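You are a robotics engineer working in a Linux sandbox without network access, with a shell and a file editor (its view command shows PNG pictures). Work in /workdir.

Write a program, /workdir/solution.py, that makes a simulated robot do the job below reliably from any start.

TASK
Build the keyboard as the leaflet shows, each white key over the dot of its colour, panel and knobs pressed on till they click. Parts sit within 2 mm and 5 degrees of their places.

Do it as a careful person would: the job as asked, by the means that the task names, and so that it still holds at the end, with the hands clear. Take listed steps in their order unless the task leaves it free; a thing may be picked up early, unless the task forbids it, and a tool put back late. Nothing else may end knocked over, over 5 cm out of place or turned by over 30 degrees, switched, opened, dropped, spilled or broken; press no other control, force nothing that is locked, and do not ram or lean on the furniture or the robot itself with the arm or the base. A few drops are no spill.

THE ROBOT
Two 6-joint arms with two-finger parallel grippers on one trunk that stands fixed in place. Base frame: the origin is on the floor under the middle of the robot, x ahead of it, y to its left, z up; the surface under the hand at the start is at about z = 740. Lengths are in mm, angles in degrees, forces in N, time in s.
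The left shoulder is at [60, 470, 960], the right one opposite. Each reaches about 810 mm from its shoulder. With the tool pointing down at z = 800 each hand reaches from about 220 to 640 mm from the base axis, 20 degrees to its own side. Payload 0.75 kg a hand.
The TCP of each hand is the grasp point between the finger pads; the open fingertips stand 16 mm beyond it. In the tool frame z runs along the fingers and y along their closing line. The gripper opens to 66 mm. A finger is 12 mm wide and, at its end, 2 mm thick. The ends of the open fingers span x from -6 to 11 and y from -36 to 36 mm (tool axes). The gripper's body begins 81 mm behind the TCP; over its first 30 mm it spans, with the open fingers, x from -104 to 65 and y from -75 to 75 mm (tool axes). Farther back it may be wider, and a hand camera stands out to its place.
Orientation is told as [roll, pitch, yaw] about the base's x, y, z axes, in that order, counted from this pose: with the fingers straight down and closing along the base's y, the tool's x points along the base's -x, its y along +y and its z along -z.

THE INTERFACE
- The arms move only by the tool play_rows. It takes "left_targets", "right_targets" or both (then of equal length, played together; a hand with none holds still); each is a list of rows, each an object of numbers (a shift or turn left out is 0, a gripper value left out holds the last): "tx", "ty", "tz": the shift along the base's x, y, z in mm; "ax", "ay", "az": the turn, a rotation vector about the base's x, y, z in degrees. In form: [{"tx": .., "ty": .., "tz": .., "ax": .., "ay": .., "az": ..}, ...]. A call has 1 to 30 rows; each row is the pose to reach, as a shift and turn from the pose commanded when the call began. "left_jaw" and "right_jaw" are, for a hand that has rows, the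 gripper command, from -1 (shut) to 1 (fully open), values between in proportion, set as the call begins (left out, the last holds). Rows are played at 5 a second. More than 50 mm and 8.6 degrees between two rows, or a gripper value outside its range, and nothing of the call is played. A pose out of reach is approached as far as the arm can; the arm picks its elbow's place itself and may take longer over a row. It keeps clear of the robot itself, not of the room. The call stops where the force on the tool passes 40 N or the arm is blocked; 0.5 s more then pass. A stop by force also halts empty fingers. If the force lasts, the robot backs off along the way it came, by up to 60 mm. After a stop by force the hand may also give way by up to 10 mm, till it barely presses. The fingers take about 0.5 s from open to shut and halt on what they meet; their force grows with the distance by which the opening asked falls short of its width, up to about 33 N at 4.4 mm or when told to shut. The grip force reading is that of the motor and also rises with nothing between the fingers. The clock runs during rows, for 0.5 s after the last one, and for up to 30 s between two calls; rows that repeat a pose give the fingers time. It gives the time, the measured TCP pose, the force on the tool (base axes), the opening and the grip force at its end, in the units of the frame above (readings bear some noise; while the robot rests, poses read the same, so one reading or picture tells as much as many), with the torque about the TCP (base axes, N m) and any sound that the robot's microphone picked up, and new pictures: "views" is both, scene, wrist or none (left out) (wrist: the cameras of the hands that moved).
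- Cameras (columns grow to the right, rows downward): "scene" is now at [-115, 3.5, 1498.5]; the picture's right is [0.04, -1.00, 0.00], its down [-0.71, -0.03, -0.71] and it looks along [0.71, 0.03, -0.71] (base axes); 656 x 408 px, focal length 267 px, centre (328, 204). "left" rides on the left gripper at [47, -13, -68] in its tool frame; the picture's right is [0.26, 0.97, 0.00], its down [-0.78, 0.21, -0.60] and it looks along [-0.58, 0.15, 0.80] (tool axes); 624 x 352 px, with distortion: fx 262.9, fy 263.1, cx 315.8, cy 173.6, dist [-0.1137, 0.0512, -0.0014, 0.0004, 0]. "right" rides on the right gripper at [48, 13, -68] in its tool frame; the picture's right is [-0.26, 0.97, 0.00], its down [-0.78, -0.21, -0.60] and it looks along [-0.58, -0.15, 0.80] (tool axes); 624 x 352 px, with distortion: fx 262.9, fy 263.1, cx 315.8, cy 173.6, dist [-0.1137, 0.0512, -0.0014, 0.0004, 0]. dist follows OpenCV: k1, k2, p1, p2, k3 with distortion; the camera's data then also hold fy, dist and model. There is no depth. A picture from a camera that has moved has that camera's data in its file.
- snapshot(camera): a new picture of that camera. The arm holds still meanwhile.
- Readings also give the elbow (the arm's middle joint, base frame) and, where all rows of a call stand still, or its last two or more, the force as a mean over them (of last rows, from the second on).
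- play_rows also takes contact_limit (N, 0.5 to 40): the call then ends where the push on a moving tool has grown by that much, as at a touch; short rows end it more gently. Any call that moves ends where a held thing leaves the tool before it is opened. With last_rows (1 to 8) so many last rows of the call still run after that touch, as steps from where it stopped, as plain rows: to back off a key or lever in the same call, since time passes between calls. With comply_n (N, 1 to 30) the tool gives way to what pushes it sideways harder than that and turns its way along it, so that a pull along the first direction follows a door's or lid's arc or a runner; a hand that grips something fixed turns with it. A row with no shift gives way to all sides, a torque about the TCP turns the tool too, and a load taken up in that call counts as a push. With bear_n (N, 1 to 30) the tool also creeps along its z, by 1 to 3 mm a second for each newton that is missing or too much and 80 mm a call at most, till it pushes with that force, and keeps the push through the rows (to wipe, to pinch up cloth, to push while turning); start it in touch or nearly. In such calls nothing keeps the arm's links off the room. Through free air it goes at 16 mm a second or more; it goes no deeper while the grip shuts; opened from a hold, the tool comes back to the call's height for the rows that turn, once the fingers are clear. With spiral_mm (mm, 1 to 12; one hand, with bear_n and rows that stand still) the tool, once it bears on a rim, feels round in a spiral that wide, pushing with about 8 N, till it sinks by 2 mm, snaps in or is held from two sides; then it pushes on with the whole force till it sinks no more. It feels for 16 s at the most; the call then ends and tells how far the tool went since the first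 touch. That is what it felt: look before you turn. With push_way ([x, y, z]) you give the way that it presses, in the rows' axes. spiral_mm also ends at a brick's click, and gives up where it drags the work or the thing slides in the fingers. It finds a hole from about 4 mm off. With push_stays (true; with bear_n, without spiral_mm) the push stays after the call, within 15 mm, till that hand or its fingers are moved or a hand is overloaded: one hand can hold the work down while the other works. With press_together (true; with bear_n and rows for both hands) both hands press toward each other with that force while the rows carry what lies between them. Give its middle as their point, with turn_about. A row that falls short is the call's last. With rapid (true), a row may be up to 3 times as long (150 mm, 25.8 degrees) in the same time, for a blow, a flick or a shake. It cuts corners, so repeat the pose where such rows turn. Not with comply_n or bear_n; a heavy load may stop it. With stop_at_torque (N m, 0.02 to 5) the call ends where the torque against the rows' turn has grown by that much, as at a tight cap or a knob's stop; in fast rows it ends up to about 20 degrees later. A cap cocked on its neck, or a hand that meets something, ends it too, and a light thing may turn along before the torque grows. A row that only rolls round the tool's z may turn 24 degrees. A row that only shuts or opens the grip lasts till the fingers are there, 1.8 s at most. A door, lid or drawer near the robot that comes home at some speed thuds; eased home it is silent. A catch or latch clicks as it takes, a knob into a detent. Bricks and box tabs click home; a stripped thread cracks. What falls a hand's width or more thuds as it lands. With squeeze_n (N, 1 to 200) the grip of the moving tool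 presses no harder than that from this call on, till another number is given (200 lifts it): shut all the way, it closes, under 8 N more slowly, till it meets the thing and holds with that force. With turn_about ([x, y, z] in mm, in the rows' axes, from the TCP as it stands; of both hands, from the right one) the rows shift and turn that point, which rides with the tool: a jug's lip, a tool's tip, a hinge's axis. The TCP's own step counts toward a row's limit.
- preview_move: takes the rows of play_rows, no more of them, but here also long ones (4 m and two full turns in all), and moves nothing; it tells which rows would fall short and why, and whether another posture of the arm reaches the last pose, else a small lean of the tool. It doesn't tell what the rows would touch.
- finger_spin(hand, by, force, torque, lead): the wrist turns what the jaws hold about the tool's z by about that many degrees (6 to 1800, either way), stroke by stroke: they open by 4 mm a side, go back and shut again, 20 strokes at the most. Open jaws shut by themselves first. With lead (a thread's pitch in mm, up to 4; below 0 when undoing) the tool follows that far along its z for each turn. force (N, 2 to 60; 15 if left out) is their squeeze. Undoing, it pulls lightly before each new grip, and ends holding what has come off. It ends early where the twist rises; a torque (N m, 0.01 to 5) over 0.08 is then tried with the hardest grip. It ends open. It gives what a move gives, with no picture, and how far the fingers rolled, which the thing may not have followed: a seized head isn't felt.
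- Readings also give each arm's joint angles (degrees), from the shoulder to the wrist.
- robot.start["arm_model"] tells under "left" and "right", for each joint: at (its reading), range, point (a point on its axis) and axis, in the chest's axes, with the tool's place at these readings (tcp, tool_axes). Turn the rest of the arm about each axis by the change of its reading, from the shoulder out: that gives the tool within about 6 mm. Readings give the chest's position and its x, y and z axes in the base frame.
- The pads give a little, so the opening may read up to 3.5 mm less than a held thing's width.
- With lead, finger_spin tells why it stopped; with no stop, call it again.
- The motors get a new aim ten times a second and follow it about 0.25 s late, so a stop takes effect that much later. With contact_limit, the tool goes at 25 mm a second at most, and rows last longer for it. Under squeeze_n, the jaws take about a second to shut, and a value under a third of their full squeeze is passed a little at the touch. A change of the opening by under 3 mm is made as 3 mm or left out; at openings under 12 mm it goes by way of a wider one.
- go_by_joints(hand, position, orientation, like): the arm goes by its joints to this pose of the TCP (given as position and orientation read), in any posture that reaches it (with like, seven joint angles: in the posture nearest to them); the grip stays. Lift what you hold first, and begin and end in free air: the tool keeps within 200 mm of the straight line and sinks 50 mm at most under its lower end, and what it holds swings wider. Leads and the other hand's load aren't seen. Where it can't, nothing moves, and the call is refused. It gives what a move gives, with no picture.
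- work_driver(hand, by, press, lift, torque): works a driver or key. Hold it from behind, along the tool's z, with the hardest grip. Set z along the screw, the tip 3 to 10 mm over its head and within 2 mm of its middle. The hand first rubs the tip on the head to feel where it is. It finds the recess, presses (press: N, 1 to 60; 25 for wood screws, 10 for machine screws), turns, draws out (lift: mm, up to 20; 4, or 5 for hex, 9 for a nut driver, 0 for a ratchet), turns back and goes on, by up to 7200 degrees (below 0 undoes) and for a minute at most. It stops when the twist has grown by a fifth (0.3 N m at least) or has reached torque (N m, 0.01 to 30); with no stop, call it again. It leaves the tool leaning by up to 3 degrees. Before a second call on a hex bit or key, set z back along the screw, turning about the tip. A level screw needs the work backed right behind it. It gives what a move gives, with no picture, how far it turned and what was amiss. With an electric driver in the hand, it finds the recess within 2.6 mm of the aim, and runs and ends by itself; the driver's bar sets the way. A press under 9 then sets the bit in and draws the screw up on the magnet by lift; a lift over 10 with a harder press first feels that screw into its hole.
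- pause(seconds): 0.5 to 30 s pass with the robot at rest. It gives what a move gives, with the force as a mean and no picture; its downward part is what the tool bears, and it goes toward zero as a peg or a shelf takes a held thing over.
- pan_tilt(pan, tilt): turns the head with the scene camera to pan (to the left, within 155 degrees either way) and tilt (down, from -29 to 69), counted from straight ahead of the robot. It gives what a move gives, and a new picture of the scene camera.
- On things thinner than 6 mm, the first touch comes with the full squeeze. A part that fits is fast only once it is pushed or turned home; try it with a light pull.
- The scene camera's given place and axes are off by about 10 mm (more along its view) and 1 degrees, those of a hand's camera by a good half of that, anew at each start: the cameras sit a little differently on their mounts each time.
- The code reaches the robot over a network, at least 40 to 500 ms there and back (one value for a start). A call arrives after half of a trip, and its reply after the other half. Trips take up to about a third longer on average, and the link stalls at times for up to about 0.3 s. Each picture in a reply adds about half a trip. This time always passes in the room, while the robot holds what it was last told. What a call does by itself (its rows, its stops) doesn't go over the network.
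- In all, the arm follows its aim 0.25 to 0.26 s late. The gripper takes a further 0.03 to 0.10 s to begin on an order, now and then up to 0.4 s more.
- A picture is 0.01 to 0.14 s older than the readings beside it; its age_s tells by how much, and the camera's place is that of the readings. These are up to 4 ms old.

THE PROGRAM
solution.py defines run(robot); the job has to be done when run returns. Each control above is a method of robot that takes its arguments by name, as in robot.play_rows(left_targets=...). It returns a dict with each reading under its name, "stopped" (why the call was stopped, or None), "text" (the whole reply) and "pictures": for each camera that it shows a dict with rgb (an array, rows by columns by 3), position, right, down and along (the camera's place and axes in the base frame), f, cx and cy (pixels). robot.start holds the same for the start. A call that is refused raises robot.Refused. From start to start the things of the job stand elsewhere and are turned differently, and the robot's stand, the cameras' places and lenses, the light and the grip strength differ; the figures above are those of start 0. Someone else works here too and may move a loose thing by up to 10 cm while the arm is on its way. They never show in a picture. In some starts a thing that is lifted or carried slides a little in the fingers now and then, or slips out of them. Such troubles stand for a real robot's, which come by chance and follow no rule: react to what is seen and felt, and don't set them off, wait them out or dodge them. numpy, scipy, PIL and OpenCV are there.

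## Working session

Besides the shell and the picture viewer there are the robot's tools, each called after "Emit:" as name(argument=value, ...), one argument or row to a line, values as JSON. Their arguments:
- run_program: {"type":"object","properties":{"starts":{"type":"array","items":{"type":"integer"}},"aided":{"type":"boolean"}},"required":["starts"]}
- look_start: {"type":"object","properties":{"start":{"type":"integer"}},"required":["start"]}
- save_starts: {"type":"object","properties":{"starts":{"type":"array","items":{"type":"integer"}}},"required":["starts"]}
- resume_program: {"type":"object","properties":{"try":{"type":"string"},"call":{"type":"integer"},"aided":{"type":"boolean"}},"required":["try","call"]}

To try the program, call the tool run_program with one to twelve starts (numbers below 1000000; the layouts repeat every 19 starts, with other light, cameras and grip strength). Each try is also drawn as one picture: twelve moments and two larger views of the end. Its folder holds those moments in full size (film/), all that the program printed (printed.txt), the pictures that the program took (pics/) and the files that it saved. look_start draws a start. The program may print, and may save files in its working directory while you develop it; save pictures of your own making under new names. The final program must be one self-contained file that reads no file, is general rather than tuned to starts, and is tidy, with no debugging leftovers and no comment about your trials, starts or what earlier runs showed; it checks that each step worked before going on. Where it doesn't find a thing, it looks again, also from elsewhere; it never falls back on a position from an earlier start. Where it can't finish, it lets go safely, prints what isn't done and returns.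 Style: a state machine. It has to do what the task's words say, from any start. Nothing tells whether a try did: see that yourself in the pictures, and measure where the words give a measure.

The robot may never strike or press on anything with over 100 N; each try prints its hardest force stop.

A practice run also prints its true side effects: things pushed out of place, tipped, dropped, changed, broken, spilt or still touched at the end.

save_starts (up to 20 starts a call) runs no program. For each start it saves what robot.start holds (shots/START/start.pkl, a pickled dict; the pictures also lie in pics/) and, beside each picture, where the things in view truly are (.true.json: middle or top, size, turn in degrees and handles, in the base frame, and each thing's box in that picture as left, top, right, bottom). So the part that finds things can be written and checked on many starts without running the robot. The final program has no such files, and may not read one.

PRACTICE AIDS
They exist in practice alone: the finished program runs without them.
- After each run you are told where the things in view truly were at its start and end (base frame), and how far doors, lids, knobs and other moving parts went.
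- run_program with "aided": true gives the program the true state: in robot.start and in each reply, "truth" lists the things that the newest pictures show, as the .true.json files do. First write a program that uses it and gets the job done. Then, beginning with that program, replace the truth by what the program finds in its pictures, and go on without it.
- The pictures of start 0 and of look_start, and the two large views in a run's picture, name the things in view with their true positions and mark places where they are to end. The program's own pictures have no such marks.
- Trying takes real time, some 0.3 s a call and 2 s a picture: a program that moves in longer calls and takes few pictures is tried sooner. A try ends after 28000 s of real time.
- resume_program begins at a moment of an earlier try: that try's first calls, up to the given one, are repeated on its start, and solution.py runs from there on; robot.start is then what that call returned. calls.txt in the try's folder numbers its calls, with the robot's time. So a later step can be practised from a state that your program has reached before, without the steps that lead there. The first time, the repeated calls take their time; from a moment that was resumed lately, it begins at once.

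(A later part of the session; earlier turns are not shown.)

```bash
cd /workdir; ls; wc -l src/*.py; cat tools/build.sh; cat exp/pre.py; ls exp tools runs
```

```text
__pycache__
exp
pics
runs
shots
solution.py
src
start0
tools
v
   15 src/00_head.py
   55 src/10_frames.py
   95 src/20_shapes.py
   41 src/25_parts.py
  183 src/30_views.py
  257 src/40_arm.py
   81 src/50_calibration.py
  292 src/60_finding.py
  301 src/70_planning.py
  449 src/80_builder.py
 1769 total
#!/bin/bash
# build.sh [experiment file]: joins src (and an experiment) into solution.py
cd /workdir; cat src/*.py $1 > solution.py; python3 -m py_compile solution.py && wc -l solution.py
import pickle, builtins
np.set_printoptions(linewidth=200,suppress=True,precision=2)
def print(*a):
    with open('out.txt','a') as f: builtins.print(*a,file=f)
exp:
cals.py
collect.py
peck.py
pre.py
slack.py

runs:
002_start1
003_start0
004_start0
005_start13
006_start0
007_start0
008_start0
008_start1
008_start2
008_start3
009_start0
010_start0
010_start13
010_start14
010_start17
010_start18
010_start9
011_start0
011_start13
011_start14
011_start17
011_start18
012_start0
013_start0
013_start14
013_start18

tools:
ba0.py
ba1.py
ba2.py
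base.py
build.sh
data.py
det.py
det2.py
edge.py
fing.py
fing2.py
fing3.py
fing4.py
kin0.py
lib.py
pfit.py
plan.py
rect.py
rectavg.py
t.py
t2.py
tab.py
tab2.py
up.py
```

```bash
cd /workdir; cat src/00_head.py src/10_frames.py src/20_shapes.py src/25_parts.py
```

```text
"""Builds the toy keyboard: contact strip, white keys, black keys, wheel, panel and knobs.

Lengths are in mm and angles in degrees. Poses are 4x4 matrices in the robot's base frame.
"""
import copy
import functools
import itertools

import cv2
import numpy as np
from scipy.optimize import least_squares
from scipy.spatial import cKDTree
from scipy.spatial.transform import Rotation


# ---------------------------------------------------------------- frames

SAME = np.eye(4)


def frame(position, axes):
    pose = np.eye(4)
    pose[:3, :3], pose[:3, 3] = axes, position
    return pose


def shift(x=0.0, y=0.0, z=0.0):
    pose = np.eye(4)
    pose[:3, 3] = x, y, z
    return pose


def turn(axis, angle):
    i, j = {'x': (1, 2), 'y': (2, 0), 'z': (0, 1)}[axis]
    pose = np.eye(4)
    pose[i, i] = pose[j, j] = np.cos(np.radians(angle))
    pose[j, i] = np.sin(np.radians(angle))
    pose[i, j] = -pose[j, i]
    return pose


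def twist(motion):
    """The pose for a shift and a rotation vector."""
    return frame(motion[:3], cv2.Rodrigues(np.radians(motion[3:6]))[0])


def untwist(pose):
    return np.r_[pose[:3, 3], Rotation.from_matrix(pose[:3, :3]).as_rotvec(degrees=True)]


def inv(pose):
    return frame(-pose[:3, :3].T @ pose[:3, 3], pose[:3, :3].T)


def apply(pose, points):
    return np.asarray(points, float) @ pose[:3, :3].T + pose[:3, 3]


def norm(vectors):
    return np.linalg.norm(vectors, axis=-1)


def heading(vector):
    return np.degrees(np.arctan2(vector[1], vector[0]))


def angle_between(a, b):
    return np.degrees(np.arccos(np.clip(np.dot(a, b) / (norm(a) * norm(b)), -1, 1)))


# ---------------------------------------------------------------- shapes

class Solid:
    """A convex prism over an anticlockwise outline, or a frustum from it up to a second one."""

    def __init__(self, outline, bottom, top, place=SAME, smooth=False, roof=None):
        n = len(outline)
        foot, roof = np.c_[outline, np.full(n, bottom)], np.c_[outline if roof is None else roof, np.full(n, top)]
        sides = np.cross(np.roll(foot, -1, 0) - foot, roof - foot)
        self.corners = apply(place, np.r_[foot, roof])
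        self.normals = np.r_[sides / norm(sides)[:, None], [[0, 0, -1], [0, 0, 1]]] @ place[:3, :3].T
        self.offsets = (self.normals @ self.corners.T).max(1)
        self.edges = []
        for i in range(n):
            j = (i + 1) % n
            self.edges += [(i, j, i, n, False), (n + i, n + j, i, n + 1, False), (j, n + j, i, j, smooth)]

    def moved(self, pose):
        other = copy.copy(self)
        other.corners, other.normals = apply(pose, self.corners), self.normals @ pose[:3, :3].T
        other.offsets = self.offsets + other.normals @ pose[:3, 3]
        return other

    def depth(self, points):
        """How far points lie inside (negative: outside)."""
        return (self.offsets - points @ self.normals.T).min(-1)

    def hides(self, points, eye):
        room = self.offsets - 0.15 - points @ self.normals.T
        rate = (eye - points) @ self.normals.T
        reach = room / np.where(np.abs(rate) < 1e-9, 1e-9, rate)
        enter = np.where(rate < 0, reach, 0).max(1)
        return np.maximum(enter, 0) < np.where(rate >= 0, reach, 1).min(1)


def rectangle(x0, x1, y0, y1):
    return [(x0, y0), (x1, y0), (x1, y1), (x0, y1)]


def box(x0, x1, y0, y1, z0, z1):
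    return Solid(rectangle(x0, x1, y0, y1), z0, z1)


def circle(x, y, radius, count):
    angles = np.arange(count) * 2 * np.pi / count
    return np.c_[x + radius * np.cos(angles), y + radius * np.sin(angles)]


def cylinder(x, y, radius, z0, z1, place=SAME, count=24):
    return Solid(circle(x, y, radius * (1 + 3.3 / count ** 2), count), z0, z1, place, smooth=True)


def ring(x, y, z, radius, facing=1):
    """Edge samples of a flat round mark: point, tangent, the two faces' normals, smoothness."""
    flat = circle(0, 0, 1, 16 if radius > 4 else 10)
    return [np.r_[x + radius * c, y + radius * s, z, -s, c, 0, 0, 0, facing, 0, 0, facing, 0] for c, s in flat]


class Shape:
    """A union of solids with samples along its creases. Tone: 1 for white, -1 for black, else 0."""

    def __init__(self, solids, marks=(), tone=0, step=3.0):
        self.solids, self.tone = solids, tone
        rows = []
        for solid in solids:
            for i, j, first, second, smooth in solid.edges:
                a, b = solid.corners[i], solid.corners[j]
                count = max(1, round(norm(b - a) / step))
                rest = np.r_[(b - a) / norm(b - a), solid.normals[first], solid.normals[second], smooth]
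                rows += [np.r_[a + (b - a) * (k + 0.5) / count, rest] for k in range(count)]
        rows = np.array(rows)
        covered = [self.depth(rows[:, :3] + 0.1 * sign * (rows[:, 6:9] - rows[:, 9:12]) * (1 - rows[:, 12:])) > 0
                   for sign in (1, -1)]
        buried = self.depth(rows[:, :3] + 0.1 * (rows[:, 6:9] + rows[:, 9:12])) > 0
        rows = rows[~buried & ((covered[0] == covered[1]) | (rows[:, 12] > 0))]
        self.samples = np.array(list(rows) + [row for mark in marks for row in mark])
        self.corners = np.concatenate([solid.corners for solid in solids])
        self.low, self.high = self.corners.min(0), self.corners.max(0)
        self.middle = (self.low + self.high) / 2

    def moved(self, pose):
        other = copy.copy(self)
        other.solids, other.corners = [solid.moved(pose) for solid in self.solids], apply(pose, self.corners)
        ways = self.samples[:, 3:12].reshape(-1, 3, 3) @ pose[:3, :3].T
        other.middle = apply(pose, self.middle)
        other.samples = np.c_[apply(pose, self.samples[:, :3]), ways.reshape(-1, 9), self.samples[:, 12]]
        return other

    def depth(self, points):
        return np.max([solid.depth(points) for solid in self.solids], 0)

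    def hides(self, points, eye):
        return np.any([solid.hides(points, eye) for solid in self.solids], 0)


# ---------------------------------------------------------------- the kit
# The case's frame lies on its floor in the middle of the row of dots, x to the back, y to the left.
# Each part's frame has the same axes when the part is in its place.

TABLE_Z = 740.0
MAT_Z = 749.0
MAT_LEVEL = -10.5
RAIL_Z = 9.6
PIN_Z = 21.9
DECK_Z = 27.1
FRONT_PINS = [(3.5 - i) * 23.5 for i in range(8)]
REAR_PINS = [86.95, 58.75, 30.55, 16.79, -10.07, -36.93, -63.79, -82.25]
BLACK_PINS = [72.85, 44.65, 3.36, -23.5, -50.36]
SHAFTS = [60.0, 0.0, -60.0]

CASE_WALLS = [box(-20.5, -15.7, -102.7, 148.8, 0, 11.4), box(-15.7, 148.7, -102.7, -95.8, 0, 27.1),
              box(-15.7, 84.1, 143.5, 148.8, 0, 15.0), box(-15.7, 84.1, 95.7, 101.7, 0, 23.3),
              box(84.1, 148.7, 95.7, 148.8, 0, 27.1), box(113.4, 148.7, -95.8, 95.7, 0, DECK_Z)]
CASE_BASE = box(-20.5, 148.7, -102.7, 148.8, -10.5, 0)
CASE = Shape([CASE_BASE] + CASE_WALLS
             + [box(x - 3.9, x + 3.9, -93.9, 93.9, 0, RAIL_Z) for x in (20, 44, 102)]
             + [box(x0, x1, y - 2.5, y + 2.5, 0, 28.5) for x0, x1 in ((21.5, 28.2), (39.2, 45.9)) for y in (111.3, 133.3)]
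             + [cylinder(128, y, radius, DECK_Z, top, count=12) for y in SHAFTS for radius, top in ((4.5, 35), (3, 47.3))],
             [ring(0, y, 0, 7.4) for y in FRONT_PINS], step=4.0)
CASE_HULL = Shape([box(-20.5, 148.7, -102.7, 148.8, -10.5, 11.4), box(-15.7, 148.7, -102.7, 101.7, 11.4, DECK_Z),
                   box(20, 148.7, 101.7, 148.8, 11.4, DECK_Z)], step=50)
CASE_LAYERS = [(Shape([CASE_BASE]), -1), (Shape(CASE_WALLS), 1)]


def white_key(offset, tail):
    return Shape([box(-34, 13.7, -11, 11, 0, 15.7), box(13.7, 91, offset - tail / 2, offset + tail / 2, 0, 15.7)],
                 [ring(-18.1, 0, 15.7, 7.45), ring(0, 0, 0, 1.9, -1), ring(82, offset, 0, 1.9, -1)], tone=1)


WHITE_KEYS = [white_key(rear - front, tail) for front, rear, tail in zip(FRONT_PINS, REAR_PINS, [12.6] * 3 + [11.95] * 4 + [22])]
BLACK_KEY = Shape([box(-9, 67, -5.9, 5.9, 0, 15.8),
                   Solid(rectangle(-8.8, 44.7, -5.75, 5.75), 15.8, 26.8, roof=rectangle(-3.1, 44.7, -5.3, 5.3))], step=2.0)
STRIP = Shape([box(-6.9, 6.9, -92, 92, 0, 5.9)], [ring(0, y, 5.9, 2.2) for y in (-86, 86)])
PANEL = Shape([box(-36.7, 17.3, -93.4, 93.4, 0, 7.7)], [ring(0, y, 7.7, 4.9) for y in SHAFTS], tone=1)
KNOB = Shape([cylinder(0, 0, 9.6, 0, 15.6)], [ring(0, 0, 16.4, 7.2)], tone=-1, step=2.0)
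WHEEL = Shape([cylinder(0, 0, 19.8, -6.7, 6.7, turn('x', 90), 32), cylinder(0, 0, 3, -14, 14, turn('x', 90), 12)], tone=-1)
```

```bash
cd /workdir; cat src/30_views.py src/40_arm.py
```

```text
# ---------------------------------------------------------------- pictures and model fitting

GLARE = 0.2


class View:
    """An undistorted picture, its camera's pose and the pixels that the fingers leave free."""

    def __init__(self, picture, pose):
        self.pose, self.f = pose, picture['f']
        rgb = picture['rgb'].astype(np.float32)
        height, width = rgb.shape[:2]
        self.centre = np.array([picture['cx'], picture['cy']], float)
        self.free = np.ones((height, width), np.uint8)
        if 'dist' in picture:
            lens = np.array([[self.f, 0, picture['cx']], [0, picture['fy'], picture['cy']], [0, 0, 1]])
            self.centre += (20, 12)
            plain = np.array([[self.f, 0, self.centre[0]], [0, self.f, self.centre[1]], [0, 0, 1]])
            maps = cv2.initUndistortRectifyMap(lens, np.array(picture['dist'], float), None, plain,
                                               (width + 40, height + 24), cv2.CV_32FC1)
            rgb = cv2.remap(rgb, *maps, cv2.INTER_CUBIC, borderMode=cv2.BORDER_REPLICATE)
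            self.free = cv2.remap(self.free, *maps, cv2.INTER_NEAREST)
        self.rgb = rgb
        self.free = cv2.erode(self.free, np.ones((5, 5), np.uint8), borderValue=0)
        self.inside = self.free.copy()

    def project(self, points):
        local = apply(inv(self.pose), points)
        return self.f * local[..., :2] / np.maximum(local[..., 2:], 4.0) + self.centre

    def ground(self, pixels, height):
        """Where the rays through these pixels meet a level plane."""
        pixels = np.asarray(pixels, float)
        rays = ((pixels - self.centre) / self.f) @ self.pose[:3, :2].T + self.pose[:3, 2]
        return self.pose[:3, 3] + rays * (height - self.pose[2, 3]) / np.minimum(rays[..., 2:], -0.05)

    def is_free(self, pixels):
        column, row = np.round(pixels).astype(int).T
        return self.free[np.clip(row, 0, len(self.free) - 1), np.clip(column, 0, self.free.shape[1] - 1)] > 0

    def colours(self, pixels):
        pixels = pixels.astype(np.float32)
        return cv2.remap(self.rgb, pixels[..., 0], pixels[..., 1], cv2.INTER_CUBIC, borderMode=cv2.BORDER_REPLICATE)

    def paint(self, canvas, shape, pose, value=1, origin=(0, 0), top_only=False):
        for solid in shape.solids:
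            corners = solid.corners
            if top_only:
                face = np.argmax(solid.normals @ pose[2, :3])
                corners = corners[corners @ solid.normals[face] > solid.offsets[face] - 0.1]
            fill_hull(canvas, self.project(apply(pose, corners)) - origin, value)
        return canvas

    def visible(self, shape, pose, blockers=()):
        """The shape's edge samples in sight, and for each the way in space toward its brighter side."""
        eye = apply(inv(pose), self.pose[:3, 3])
        rows = shape.samples
        pixels = self.project(apply(pose, rows[:, :3]))
        rays = eye - rows[:, :3]
        rays /= norm(rays)[:, None]
        facing = np.stack([(rows[:, 6:9] * rays).sum(1), (rows[:, 9:12] * rays).sum(1)], 1)
        outline = facing.min(1) <= 0
        keep = np.where(rows[:, 12] > 0, outline & (facing.max(1) > 0), facing.max(1) > 0.12)
        keep &= self.is_free(pixels) & (np.abs((rows[:, 3:6] * rays).sum(1)) < 0.97)
        rows, facing, outline = rows[keep], facing[keep], outline[keep]
        keep = np.ones(len(rows), bool)
        for other, other_pose in [(shape, pose), *blockers]:
            into = inv(other_pose) @ pose
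            if other.solids and len(rows):
                keep &= ~other.hides(apply(into, rows[:, :3]), apply(into, eye))
        rows, facing, outline = rows[keep], facing[keep], outline[keep]
        first, second = rows[:, 6:9], rows[:, 9:12]
        brighter = np.zeros((len(rows), 3))
        if shape.tone < 0:
            brighter = (first + second) * (outline | (facing.min(1) < 0.12))[:, None]
        elif shape.tone > 0:
            up = pose[2, :3]
            for top, side, seen in ((first, second, facing[:, 0]), (second, first, facing[:, 1])):
                brighter -= side * ((top @ up > 0.8) & (side @ up < 0.5) & (seen > 0))[:, None]
        return rows[:, :3], rows[:, 3:6], brighter

    def edges(self, shape, pose, window, blockers=()):
        """Looks for the shape's edges within a window: points, pixels found, normals and weights."""
        points, tangents, brighter = self.visible(shape, pose, blockers)
        if not len(points):
            return points, np.zeros((0, 2)), np.zeros((0, 2)), np.zeros(0)
        pixels = self.project(apply(pose, points))
        along = self.project(apply(pose, points + 0.2 * tangents)) - pixels
        along /= norm(along)[:, None] + 1e-9
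        across = along[:, ::-1] * (-1, 1)
        polarity = np.sign(((self.project(apply(pose, points + 0.2 * brighter)) - pixels) * across).sum(1))
        polarity *= norm(brighter) > 0
        steps = np.arange(-window - 1.5, window + 1.51, 0.5)
        track = pixels[:, None] + steps[:, None] * across[:, None]
        profile = sum(self.colours(track + k * along[:, None]) for k in (-1, 0, 1)) / 3
        slope, light_slope = (np.where(polarity[:, None] == 0, norm(change), polarity[:, None] * change.sum(2) / 3 ** 0.5)
                              for change in (level[:, 2:] - level[:, :-2] for level in (profile, profile ** 2)))
        steps, index = steps[1:-1], np.arange(len(points))
        peak = slope[:, 2:-2] * (slope[:, 2:-2] >= np.maximum(slope[:, 1:-3], slope[:, 3:-1]))
        best = np.argmax(peak * np.exp(-0.5 * (steps[2:-2] / window) ** 2), 1)
        weight = np.clip((peak[index, best] - 5) / 15, 0, 1)
        best += 1 + np.argmax([light_slope[index, best + k] for k in (1, 2, 3)], 0)
        before, top, after = (light_slope[index, best + k] for k in (-1, 0, 1))
        offset = steps[best] + np.clip(0.25 * (before - after) / np.minimum(before - 2 * top + after, -1e-6), -0.4, 0.4)
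        worth = np.where((polarity == 0) & (shape.tone != 0), 0.3, 1)
        return points, pixels + (offset + GLARE * polarity)[:, None] * across, across, np.c_[weight * worth, worth]


def fill_hull(canvas, pixels, value):
    hull = cv2.convexHull(np.round(np.clip(pixels, -3e3, 3e3) * 16).astype(np.int32))
    cv2.fillConvexPoly(canvas, hull, value, cv2.LINE_8, 4)


class Fit:
    """A shape's pose fitted to the edges in some views, held loosely to a guess.

    Each sight is (view, shape, blockers). `spread` gives the guess's uncertainty in the shape's own frame.
    `share` is the part of the expected edges that was found in place and `count` their number; `ends` is
    that part among the edges that fix the shape lengthwise or sideways, whichever is less.
    """

    def __init__(self, sights, guess, spread, windows=(6, 4, 2.5, 2), start=None):
        self.pose = guess if start is None else start
        self.share, self.count, self.ends, self.information = 0.0, 0, 0.0, np.zeros((6, 6))
        hold = 1 / np.array(spread, float) ** 2
        for window in windows:
            found = [(view, *view.edges(shape, self.pose, window, blockers)) for view, shape, blockers in sights]
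            found = [item for item in found if len(item[1])]
            if not found:
                return
            weight, worth = np.concatenate([item[4] for item in found]).T
            for _ in range(4):
                error, slopes = (np.concatenate(part) for part in zip(*(self.misfit(*item[:4]) for item in found)))
                trust = weight / (1 + (3 * error / window) ** 2) * 16 / window ** 2
                self.information = slopes.T @ (slopes * trust[:, None])
                pull = slopes.T @ (trust * error) + hold * untwist(inv(guess) @ self.pose)
                self.pose = self.pose @ twist(-np.linalg.solve(self.information + np.diag(hold), pull))
        weight = weight * np.exp(-0.5 * (error / 0.7) ** 2)
        bearing = slopes[:, :2] ** 2 / (slopes[:, :3] ** 2).sum(1, keepdims=True)
        self.count = weight.sum()
        self.share, self.ends = self.count / worth.sum(), (weight @ bearing / (worth @ bearing + 0.5)).min()

    @property
    def merit(self):
        return self.share * (self.ends + 0.5) * self.count ** 0.3

    def misfit(self, view, points, pixels, across):
        into = inv(view.pose) @ self.pose
        local = apply(into, points)
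        depth = np.maximum(local[:, 2:], 4.0)
        flat = local[:, :2] / depth
        error = ((view.f * flat + view.centre - pixels) * across).sum(1)
        slope = (view.f / depth * np.c_[across, -(across * flat).sum(1)]) @ into[:3, :3]
        return error, np.c_[slope, np.radians(np.cross(points, slope))]


def match(view, evidence, layers, poses, reach, margin=2, top_only=False):
    """Slides each pose's painted outline over a map of evidence: (score, moved pose), the best first."""
    results, shape = [], layers[0][0]
    for pose in poses:
        pixels = view.project(apply(pose, shape.corners))
        low, high = np.floor(pixels.min(0)).astype(int) - margin, np.ceil(pixels.max(0)).astype(int) + margin
        if (high - low).max() > 900:
            continue
        stamp = np.zeros((high - low)[::-1], np.float32)
        for layer, value in layers:
            view.paint(stamp, layer, pose, value, low, top_only)
        window = cv2.warpAffine(evidence, np.float32([[1, 0, reach - low[0]], [0, 1, reach - low[1]]]),
                                tuple(int(n) for n in high - low + 2 * reach), flags=cv2.INTER_NEAREST)
        _, score, _, place = cv2.minMaxLoc(cv2.matchTemplate(window, stamp, cv2.TM_CCORR))
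        middle = apply(pose, shape.middle)
        moved = view.ground(view.project(middle) + np.array(place) - reach, middle[2])
        results.append((score, shift(*(moved - middle)) @ pose))
    return sorted(results, key=lambda result: -result[0])


def best_fit(sights, guess, spread, scatter, tries, windows=(5, 3, 2, 2)):
    """The best of several fits that begin scattered about the guess."""
    random, middle = np.random.default_rng(0), shift(*sights[0][1].middle)
    starts = [guess @ middle @ twist(random.normal(size=6) * scatter * bool(k)) @ inv(middle) for k in range(tries)]
    return max((Fit(sights, guess, spread, windows, start) for start in starts), key=lambda fit: fit.merit)


# ---------------------------------------------------------------- the arms

UPPER_ARM, FOREARM, WRIST_TO_TCP = (60.0, 300.0), 300.0, 199.7
JOINT_LOW = np.array([-150.0, -60.0, 26.0, -160.0, 12.0, -168.0])
JOINT_HIGH = np.array([150.0, 68.5, 165.0, 160.0, 120.0, 168.0])
HALF_SLACK = np.array([0.13, 0.83, 0.35, 0.11, 0.18, 0.17])
RUN_UP = np.array([0.15, 0.45, 0.3, 0.3, 0.3, 0.4])
EASY_ROOM = np.array([10.0, 10.0, 25.0, 15.0, 15.0, 12.0])
STIFFNESS = np.radians([43.0, 265.0, 227.0, 10.4, 37.0, 10.4]) * 1000
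PARKED = np.array([-15.0, 5, 105, 0, 65, -80])
DOWN = turn('y', 180)
TIP = (4.25, 0.0, 16.1)
OPEN = 66.0

MOUNTS = {side: frame((47.6, 12.55 * s, -68.15), Rotation.from_matrix(
    [[-0.256 * s, -0.7757, -0.5769], [0.9667, -0.2055 * s, -0.1528 * s], [0, -0.5968, 0.8024]]).as_matrix())
    for side, s in (('left', -1), ('right', 1))}

# One finger in the tool's frame, y counted from its inner face: its straight edges, and two hulls.
FINGER_EDGES = [((8.8, 2.73, 14.69), (17.31, 19.73, -24.57), 30), ((7.2, -0.08, 16.2), (1.4, -0.13, 16.13), 6),
                ((-1.24, 0.05, 14.28), (-19.61, 5.18, -35.83), 30)]
FINGER_HULLS = [np.array([(9.1, 0, 16.2), (9.1, 2.1, 16.2), (-0.6, 0, 16.1), (-0.6, 2.1, 16.1), (19.4, 24.2, -34.8),
                          (22.4, 6.6, -34.8), (-30.3, 8.2, -65), (-30.3, 25, -65)]),
                np.array([(x, y, z) for y in (6.9, 26.2) for x, z in
                          [*circle(15.7, -50.7, 13.2, 16), (-20, -55), (15.7, -78), (18.5, -33)]])]


BODY = np.array([(x, y, -81) for x in np.linspace(-30, 30, 6) for y in np.linspace(-75, 75, 14)]
                + [(x, y, z) for x, z in ((-42, -81), (-54, -81), (-66, -81), (-78, -85), (-91, -90), (-104, -95),
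                                          (-104, -108), (-104, -121), (-104, -135)) for y in np.linspace(-33, 33, 7)]
                + [(x, y, z) for x, z in ((40, -72), (48, -65), (57, -59), (66, -68), (66, -80)) for y in np.linspace(-26, 26, 6)])
FINGER = np.concatenate([np.linspace(FINGER_HULLS[0][i], FINGER_HULLS[0][j], n) for i, j, n in
                         ((0, 2, 4), (1, 3, 4), (0, 5, 14), (1, 4, 14), (2, 6, 22), (3, 7, 22))])
TRAVEL_Z = 828.0


def both_fingers(points, width):
    points = points + (0, width / 2, 0)
    return points, points * (1, -1, 1)


def hand_points(width):
    return np.concatenate([BODY, *both_fingers(FINGER, width)])


class FingerOutline:
    """The fingers' straight edges at one opening, in the form that `Fit` takes."""
    solids, tone = (), 0

    def __init__(self, width):
        self.samples = np.array([np.r_[point, (line[1] - line[0]) / norm(line[1] - line[0]), 0, 0, -1, 0, 0, -1, 0]
                                 for edge in FINGER_EDGES
                                 for line in both_fingers(np.linspace(*edge), width) for point in line])


def hand_axes(yaw, lean):
    """Fingers down, turned by yaw; a lean brings the camera on top."""
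    return turn('z', yaw) @ turn('y', lean) @ DOWN


class Blocked(Exception):
    """A move was stopped or could not be made."""


class Arm:
    """One arm with its calibration, driven in joint space with the joints' slack made up for."""

    def __init__(self, robot, side):
        self.robot, self.side = robot, side
        self.sign = -1 if side == 'left' else 1
        self.shoulder = np.array([60.0, -470.0 * self.sign, 960.0])
        self.offsets, self.seat, self.mount = np.zeros(6), SAME, MOUNTS[side]
        self.trim, self.way = np.zeros(6), np.ones(6)
        self.load = None
        self.read(robot.start)
        self.aim = self.forward(self.joints + self.sag(self.joints))

    def forward(self, q):
        s = self.sign
        return (shift(*self.shoulder) @ turn('z', s * q[0]) @ turn('y', q[1]) @ shift(UPPER_ARM[0], 0, UPPER_ARM[1])
                @ turn('y', q[2]) @ shift(z=FOREARM) @ turn('z', s * q[3]) @ turn('y', q[4]) @ turn('z', s * q[5])
                @ shift(z=WRIST_TO_TCP))

    def inverse(self, pose):
        """The joints' angles for a pose or a stack of poses."""
        x, y, z = np.moveaxis(pose[..., :3, 3] - pose[..., :3, 2] * WRIST_TO_TCP - self.shoulder, -1, 0)
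        upper, crook, swing = np.hypot(*UPPER_ARM), np.arctan2(*UPPER_ARM), np.arctan2(y, x)
        bend = np.arccos(np.clip((x * x + y * y + z * z - upper ** 2 - FOREARM ** 2) / (2 * upper * FOREARM), -1, 1))
        lift = np.arctan2(np.hypot(x, y), z) - np.arctan2(FOREARM * np.sin(bend), upper + FOREARM * np.cos(bend))
        rows = np.moveaxis(pose[..., :3, :3], (-2, -1), (0, 1))
        ahead, side = np.cos(swing) * rows[0] + np.sin(swing) * rows[1], np.cos(swing) * rows[1] - np.sin(swing) * rows[0]
        under = np.cos(lift + bend) * ahead - np.sin(lift + bend) * rows[2]
        along = np.sin(lift + bend) * ahead + np.cos(lift + bend) * rows[2]
        return np.degrees(np.stack([self.sign * swing, lift - crook, bend + crook, self.sign * np.arctan2(side[2], under[2]),
                                    np.arccos(np.clip(along[2], -1, 1)), self.sign * np.arctan2(along[1], -along[0])], -1))

    def sag(self, q):
        """What gravity asks of the command beyond the joints' angles."""
        return np.array([0, -0.94 * np.sin(np.radians(q[1])) - 0.97, -0.53 * np.sin(np.radians(q[1] + q[2])), 0, 0.08, 0])

    def read(self, reply):
        self.reply = reply
        axes = Rotation.from_euler('xyz', reply[self.side + '_orientation'], degrees=True).as_matrix()
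        self.reading = frame(reply[self.side + '_position'], axes @ DOWN[:3, :3])
        self.joints = self.inverse(self.reading)
        self.width = reply[self.side + '_width']

    def tool_at(self, q):
        return self.forward(q + self.offsets) @ self.seat

    @property
    def tool(self):
        return self.tool_at(self.joints)

    def solve(self, tool):
        return self.inverse(tool @ inv(self.seat)) - self.offsets

    def strain(self, tools, rise=70.0):
        """How near poses, and the same poses raised, bring the joints to their limits; infinite beyond them."""
        q = np.stack([self.solve(tools), self.solve(shift(z=rise) @ tools)])
        room = np.minimum(q - JOINT_LOW, JOINT_HIGH - q).min(0)
        return np.where(room.min(-1) > 0, (np.clip(1 - room / EASY_ROOM, 0, 1) ** 2).sum(-1), np.inf)

    def view(self):
        """The hand camera's picture of the last reply, or a new one."""
        if self.side not in self.reply.get('pictures', ()):
            self.play([self.aim], views='wrist')
        view = View(self.reply['pictures'][self.side], self.tool @ self.mount)
        view.joints, view.width = self.joints, self.width
        self.mask_fingers(view)
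        return view

    def mask_fingers(self, view):
        fingers = np.zeros_like(view.free)
        for hull in FINGER_HULLS:
            for points in both_fingers(hull, self.width):
                fill_hull(fingers, view.project(apply(self.tool, points)), 1)
        view.free[cv2.dilate(fingers, np.ones((9, 9), np.uint8)) > 0] = 0

    def heard(self, sound):
        return sound in self.reply['text'].lower()

    def play(self, aims, width=None, **options):
        """Plays commanded poses as rows, with more rows between those that lie far apart."""
        rows, last = [], self.aim
        for aim in aims:
            step = untwist(inv(last) @ aim)
            count = int(max(norm(step[:3]) / 48, norm(step[3:]) / 8.3)) + 1
            rows += [last @ twist(step * (k + 1) / count) for k in range(count)]
            last = aim
        if width is not None:
            options[self.side + '_jaw'] = float(np.clip(width / OPEN * 2 - 1, -1, 1))
        views = options.pop('views', 'none')
        while rows:
            chunk, rows = rows[:30], rows[30:]
            moves = [np.r_[row[:3, 3] - self.aim[:3, 3], untwist(row @ inv(self.aim))[3:]] for row in chunk]
            options[self.side + '_targets'] = [dict(zip(('tx', 'ty', 'tz', 'ax', 'ay', 'az'), move.tolist())) for move in moves]
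            self.read(self.robot.play_rows(views='none' if rows else views, **options))
            self.aim = chunk[-1]
            if self.reply['stopped'] or 'out of reach' in self.reply['text']:
                self.aim = self.forward(self.joints + self.sag(self.joints))
                raise Blocked(self.reply['stopped'] or 'out of reach')

    def command(self, q, way):
        slack = HALF_SLACK + (0, 0.59 * np.sin(np.radians(max(q[1], 0))), 0, 0, 0, 0)
        return self.forward(q + self.sag(q) + self.trim + slack * way)

    def follow(self, path, then=(), way=None, rest=1, learn=0.5, **options):
        """Leads the joints along a path, taking up each joint's slack where it turns round.

        The angles in `then` follow with the slack taken up in the given way.
        """
        last, aims = self.joints, []
        for q in path:
            moving = np.abs(q - last) > 0.015
            self.way = np.where(moving, np.sign(q - last), self.way)
            aims.append(self.command(q, self.way))
            last = np.where(moving, q, last)
        for last in then:
            self.way = way
            aims.append(self.command(last, way))
        self.play(aims + aims[-1:] * rest, **options)
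        self.trim += learn * (last - self.joints)

    def swoop(self, tool, drop=0.0, down=(0, 0, -1), lead=(), learn=0.6, **options):
        """Comes to a pose with every joint turning the way it does in a descent, then sinks by `drop`."""
        q = self.solve(tool)
        rate = self.solve(shift(*down) @ tool) - q
        way = np.where(rate >= 0, 1.0, -1.0)
        start = q - 4 * rate - way * RUN_UP
        below = [self.solve(shift(*np.multiply(down, depth)) @ tool) for depth in np.linspace(0, drop, int(drop / 3.5) + 2)]
        self.follow([*lead, start, start, start], [q, q] + below * (drop > 0), way, 2, learn * (drop == 0), **options)

    def press(self, tool, force, **options):
        """Bears straight down at the fingertips, asking of each joint what makes it give its share of the force."""
        q = self.solve(tool)
        levers = np.array([apply(self.tool_at(q + step), TIP)[2] - apply(tool, TIP)[2] for step in 0.1 * np.eye(6)]) / np.radians(0.1)
        give = -force * levers / STIFFNESS
        way = np.where(np.abs(levers) > 15, np.sign(give), self.way)
        self.follow([], [q + give * 0.7, q + give], way, 3, 0, **options)

    def straight(self, start, goal, step):
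        motion = untwist(inv(start) @ goal)
        count = int(max(norm(motion[:3]) / step, norm(motion[3:]) * 5 / step)) + 1
        return [self.solve(start @ twist(motion * (k + 1) / count)) for k in range(count)]

    def line(self, tool, step=12.0, **options):
        """Moves the tool straight to a pose."""
        self.follow(self.straight(self.tool, tool, step), **options)

    def error(self, tool):
        miss = untwist(inv(self.tool) @ tool)
        return norm(np.r_[miss[:3], miss[3:] * 0.8])

    def settle(self, tool, tolerance, tries=3, **options):
        for attempt in range(tries):
            self.swoop(tool, learn=0.5 if attempt else 0.8, **options)
            if self.error(tool) < tolerance:
                break

    def lifted(self, tool):
        """The pose, raised till the hand and its load are at travelling height."""
        points = hand_points(OPEN)
        if self.load is not None:
            points = np.r_[points, apply(self.load.held, self.load.shape.corners)]
        return shift(z=max(0.0, TRAVEL_Z - apply(tool, points)[:, 2].min())) @ tool

    def route(self, tool):
        """The path up to travelling height, across by the joints, and down to a pose."""
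        here = self.tool
        up, over = self.lifted(here), self.lifted(tool)
        start, goal = self.solve(up), self.solve(over)
        poses = [self.tool_at(start + (goal - start) * t) for t in np.linspace(0, 1, 9)]
        steps = np.array([untwist(inv(a) @ b) for a, b in zip(poses, poses[1:])])
        count = int(8 * max(norm(steps[:, :3]).max() / 42, norm(steps[:, 3:]).max() / 7.5)) + 1
        path = self.straight(here, up, 20.0) if up[2, 3] > here[2, 3] + 1 else []
        for t in np.r_[0.4, np.arange(1, count + 1) + 0.1, count + 0.7, count + 1] / (count + 1):
            path.append(self.solve(self.lifted(self.tool_at(start + (goal - start) * t))))
        return path + (self.straight(over, tool, 15.0) if over[2, 3] > tool[2, 3] + 1 else [])

    def travel(self, tool, **options):
        self.follow(self.route(tool), **options)

    def park(self):
        if np.abs(self.joints - PARKED).max() > 5:
            self.travel(self.tool_at(PARKED))

    def grip(self, width, rows=2, **options):
        self.play([self.aim] * rows, width=width, **options)

    def looking(self, target, distance, axes):
        """The tool's poses that show a point in the clear part of the picture, and the camera's rays to it."""
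        rays = (axes @ self.mount)[..., :3, :3] @ (0, -0.17, 0.985)
        tools = axes.copy()
        tools[..., :3, 3] = target - distance * rays - axes[..., :3, :3] @ self.mount[:3, 3]
        return tools, rays
```

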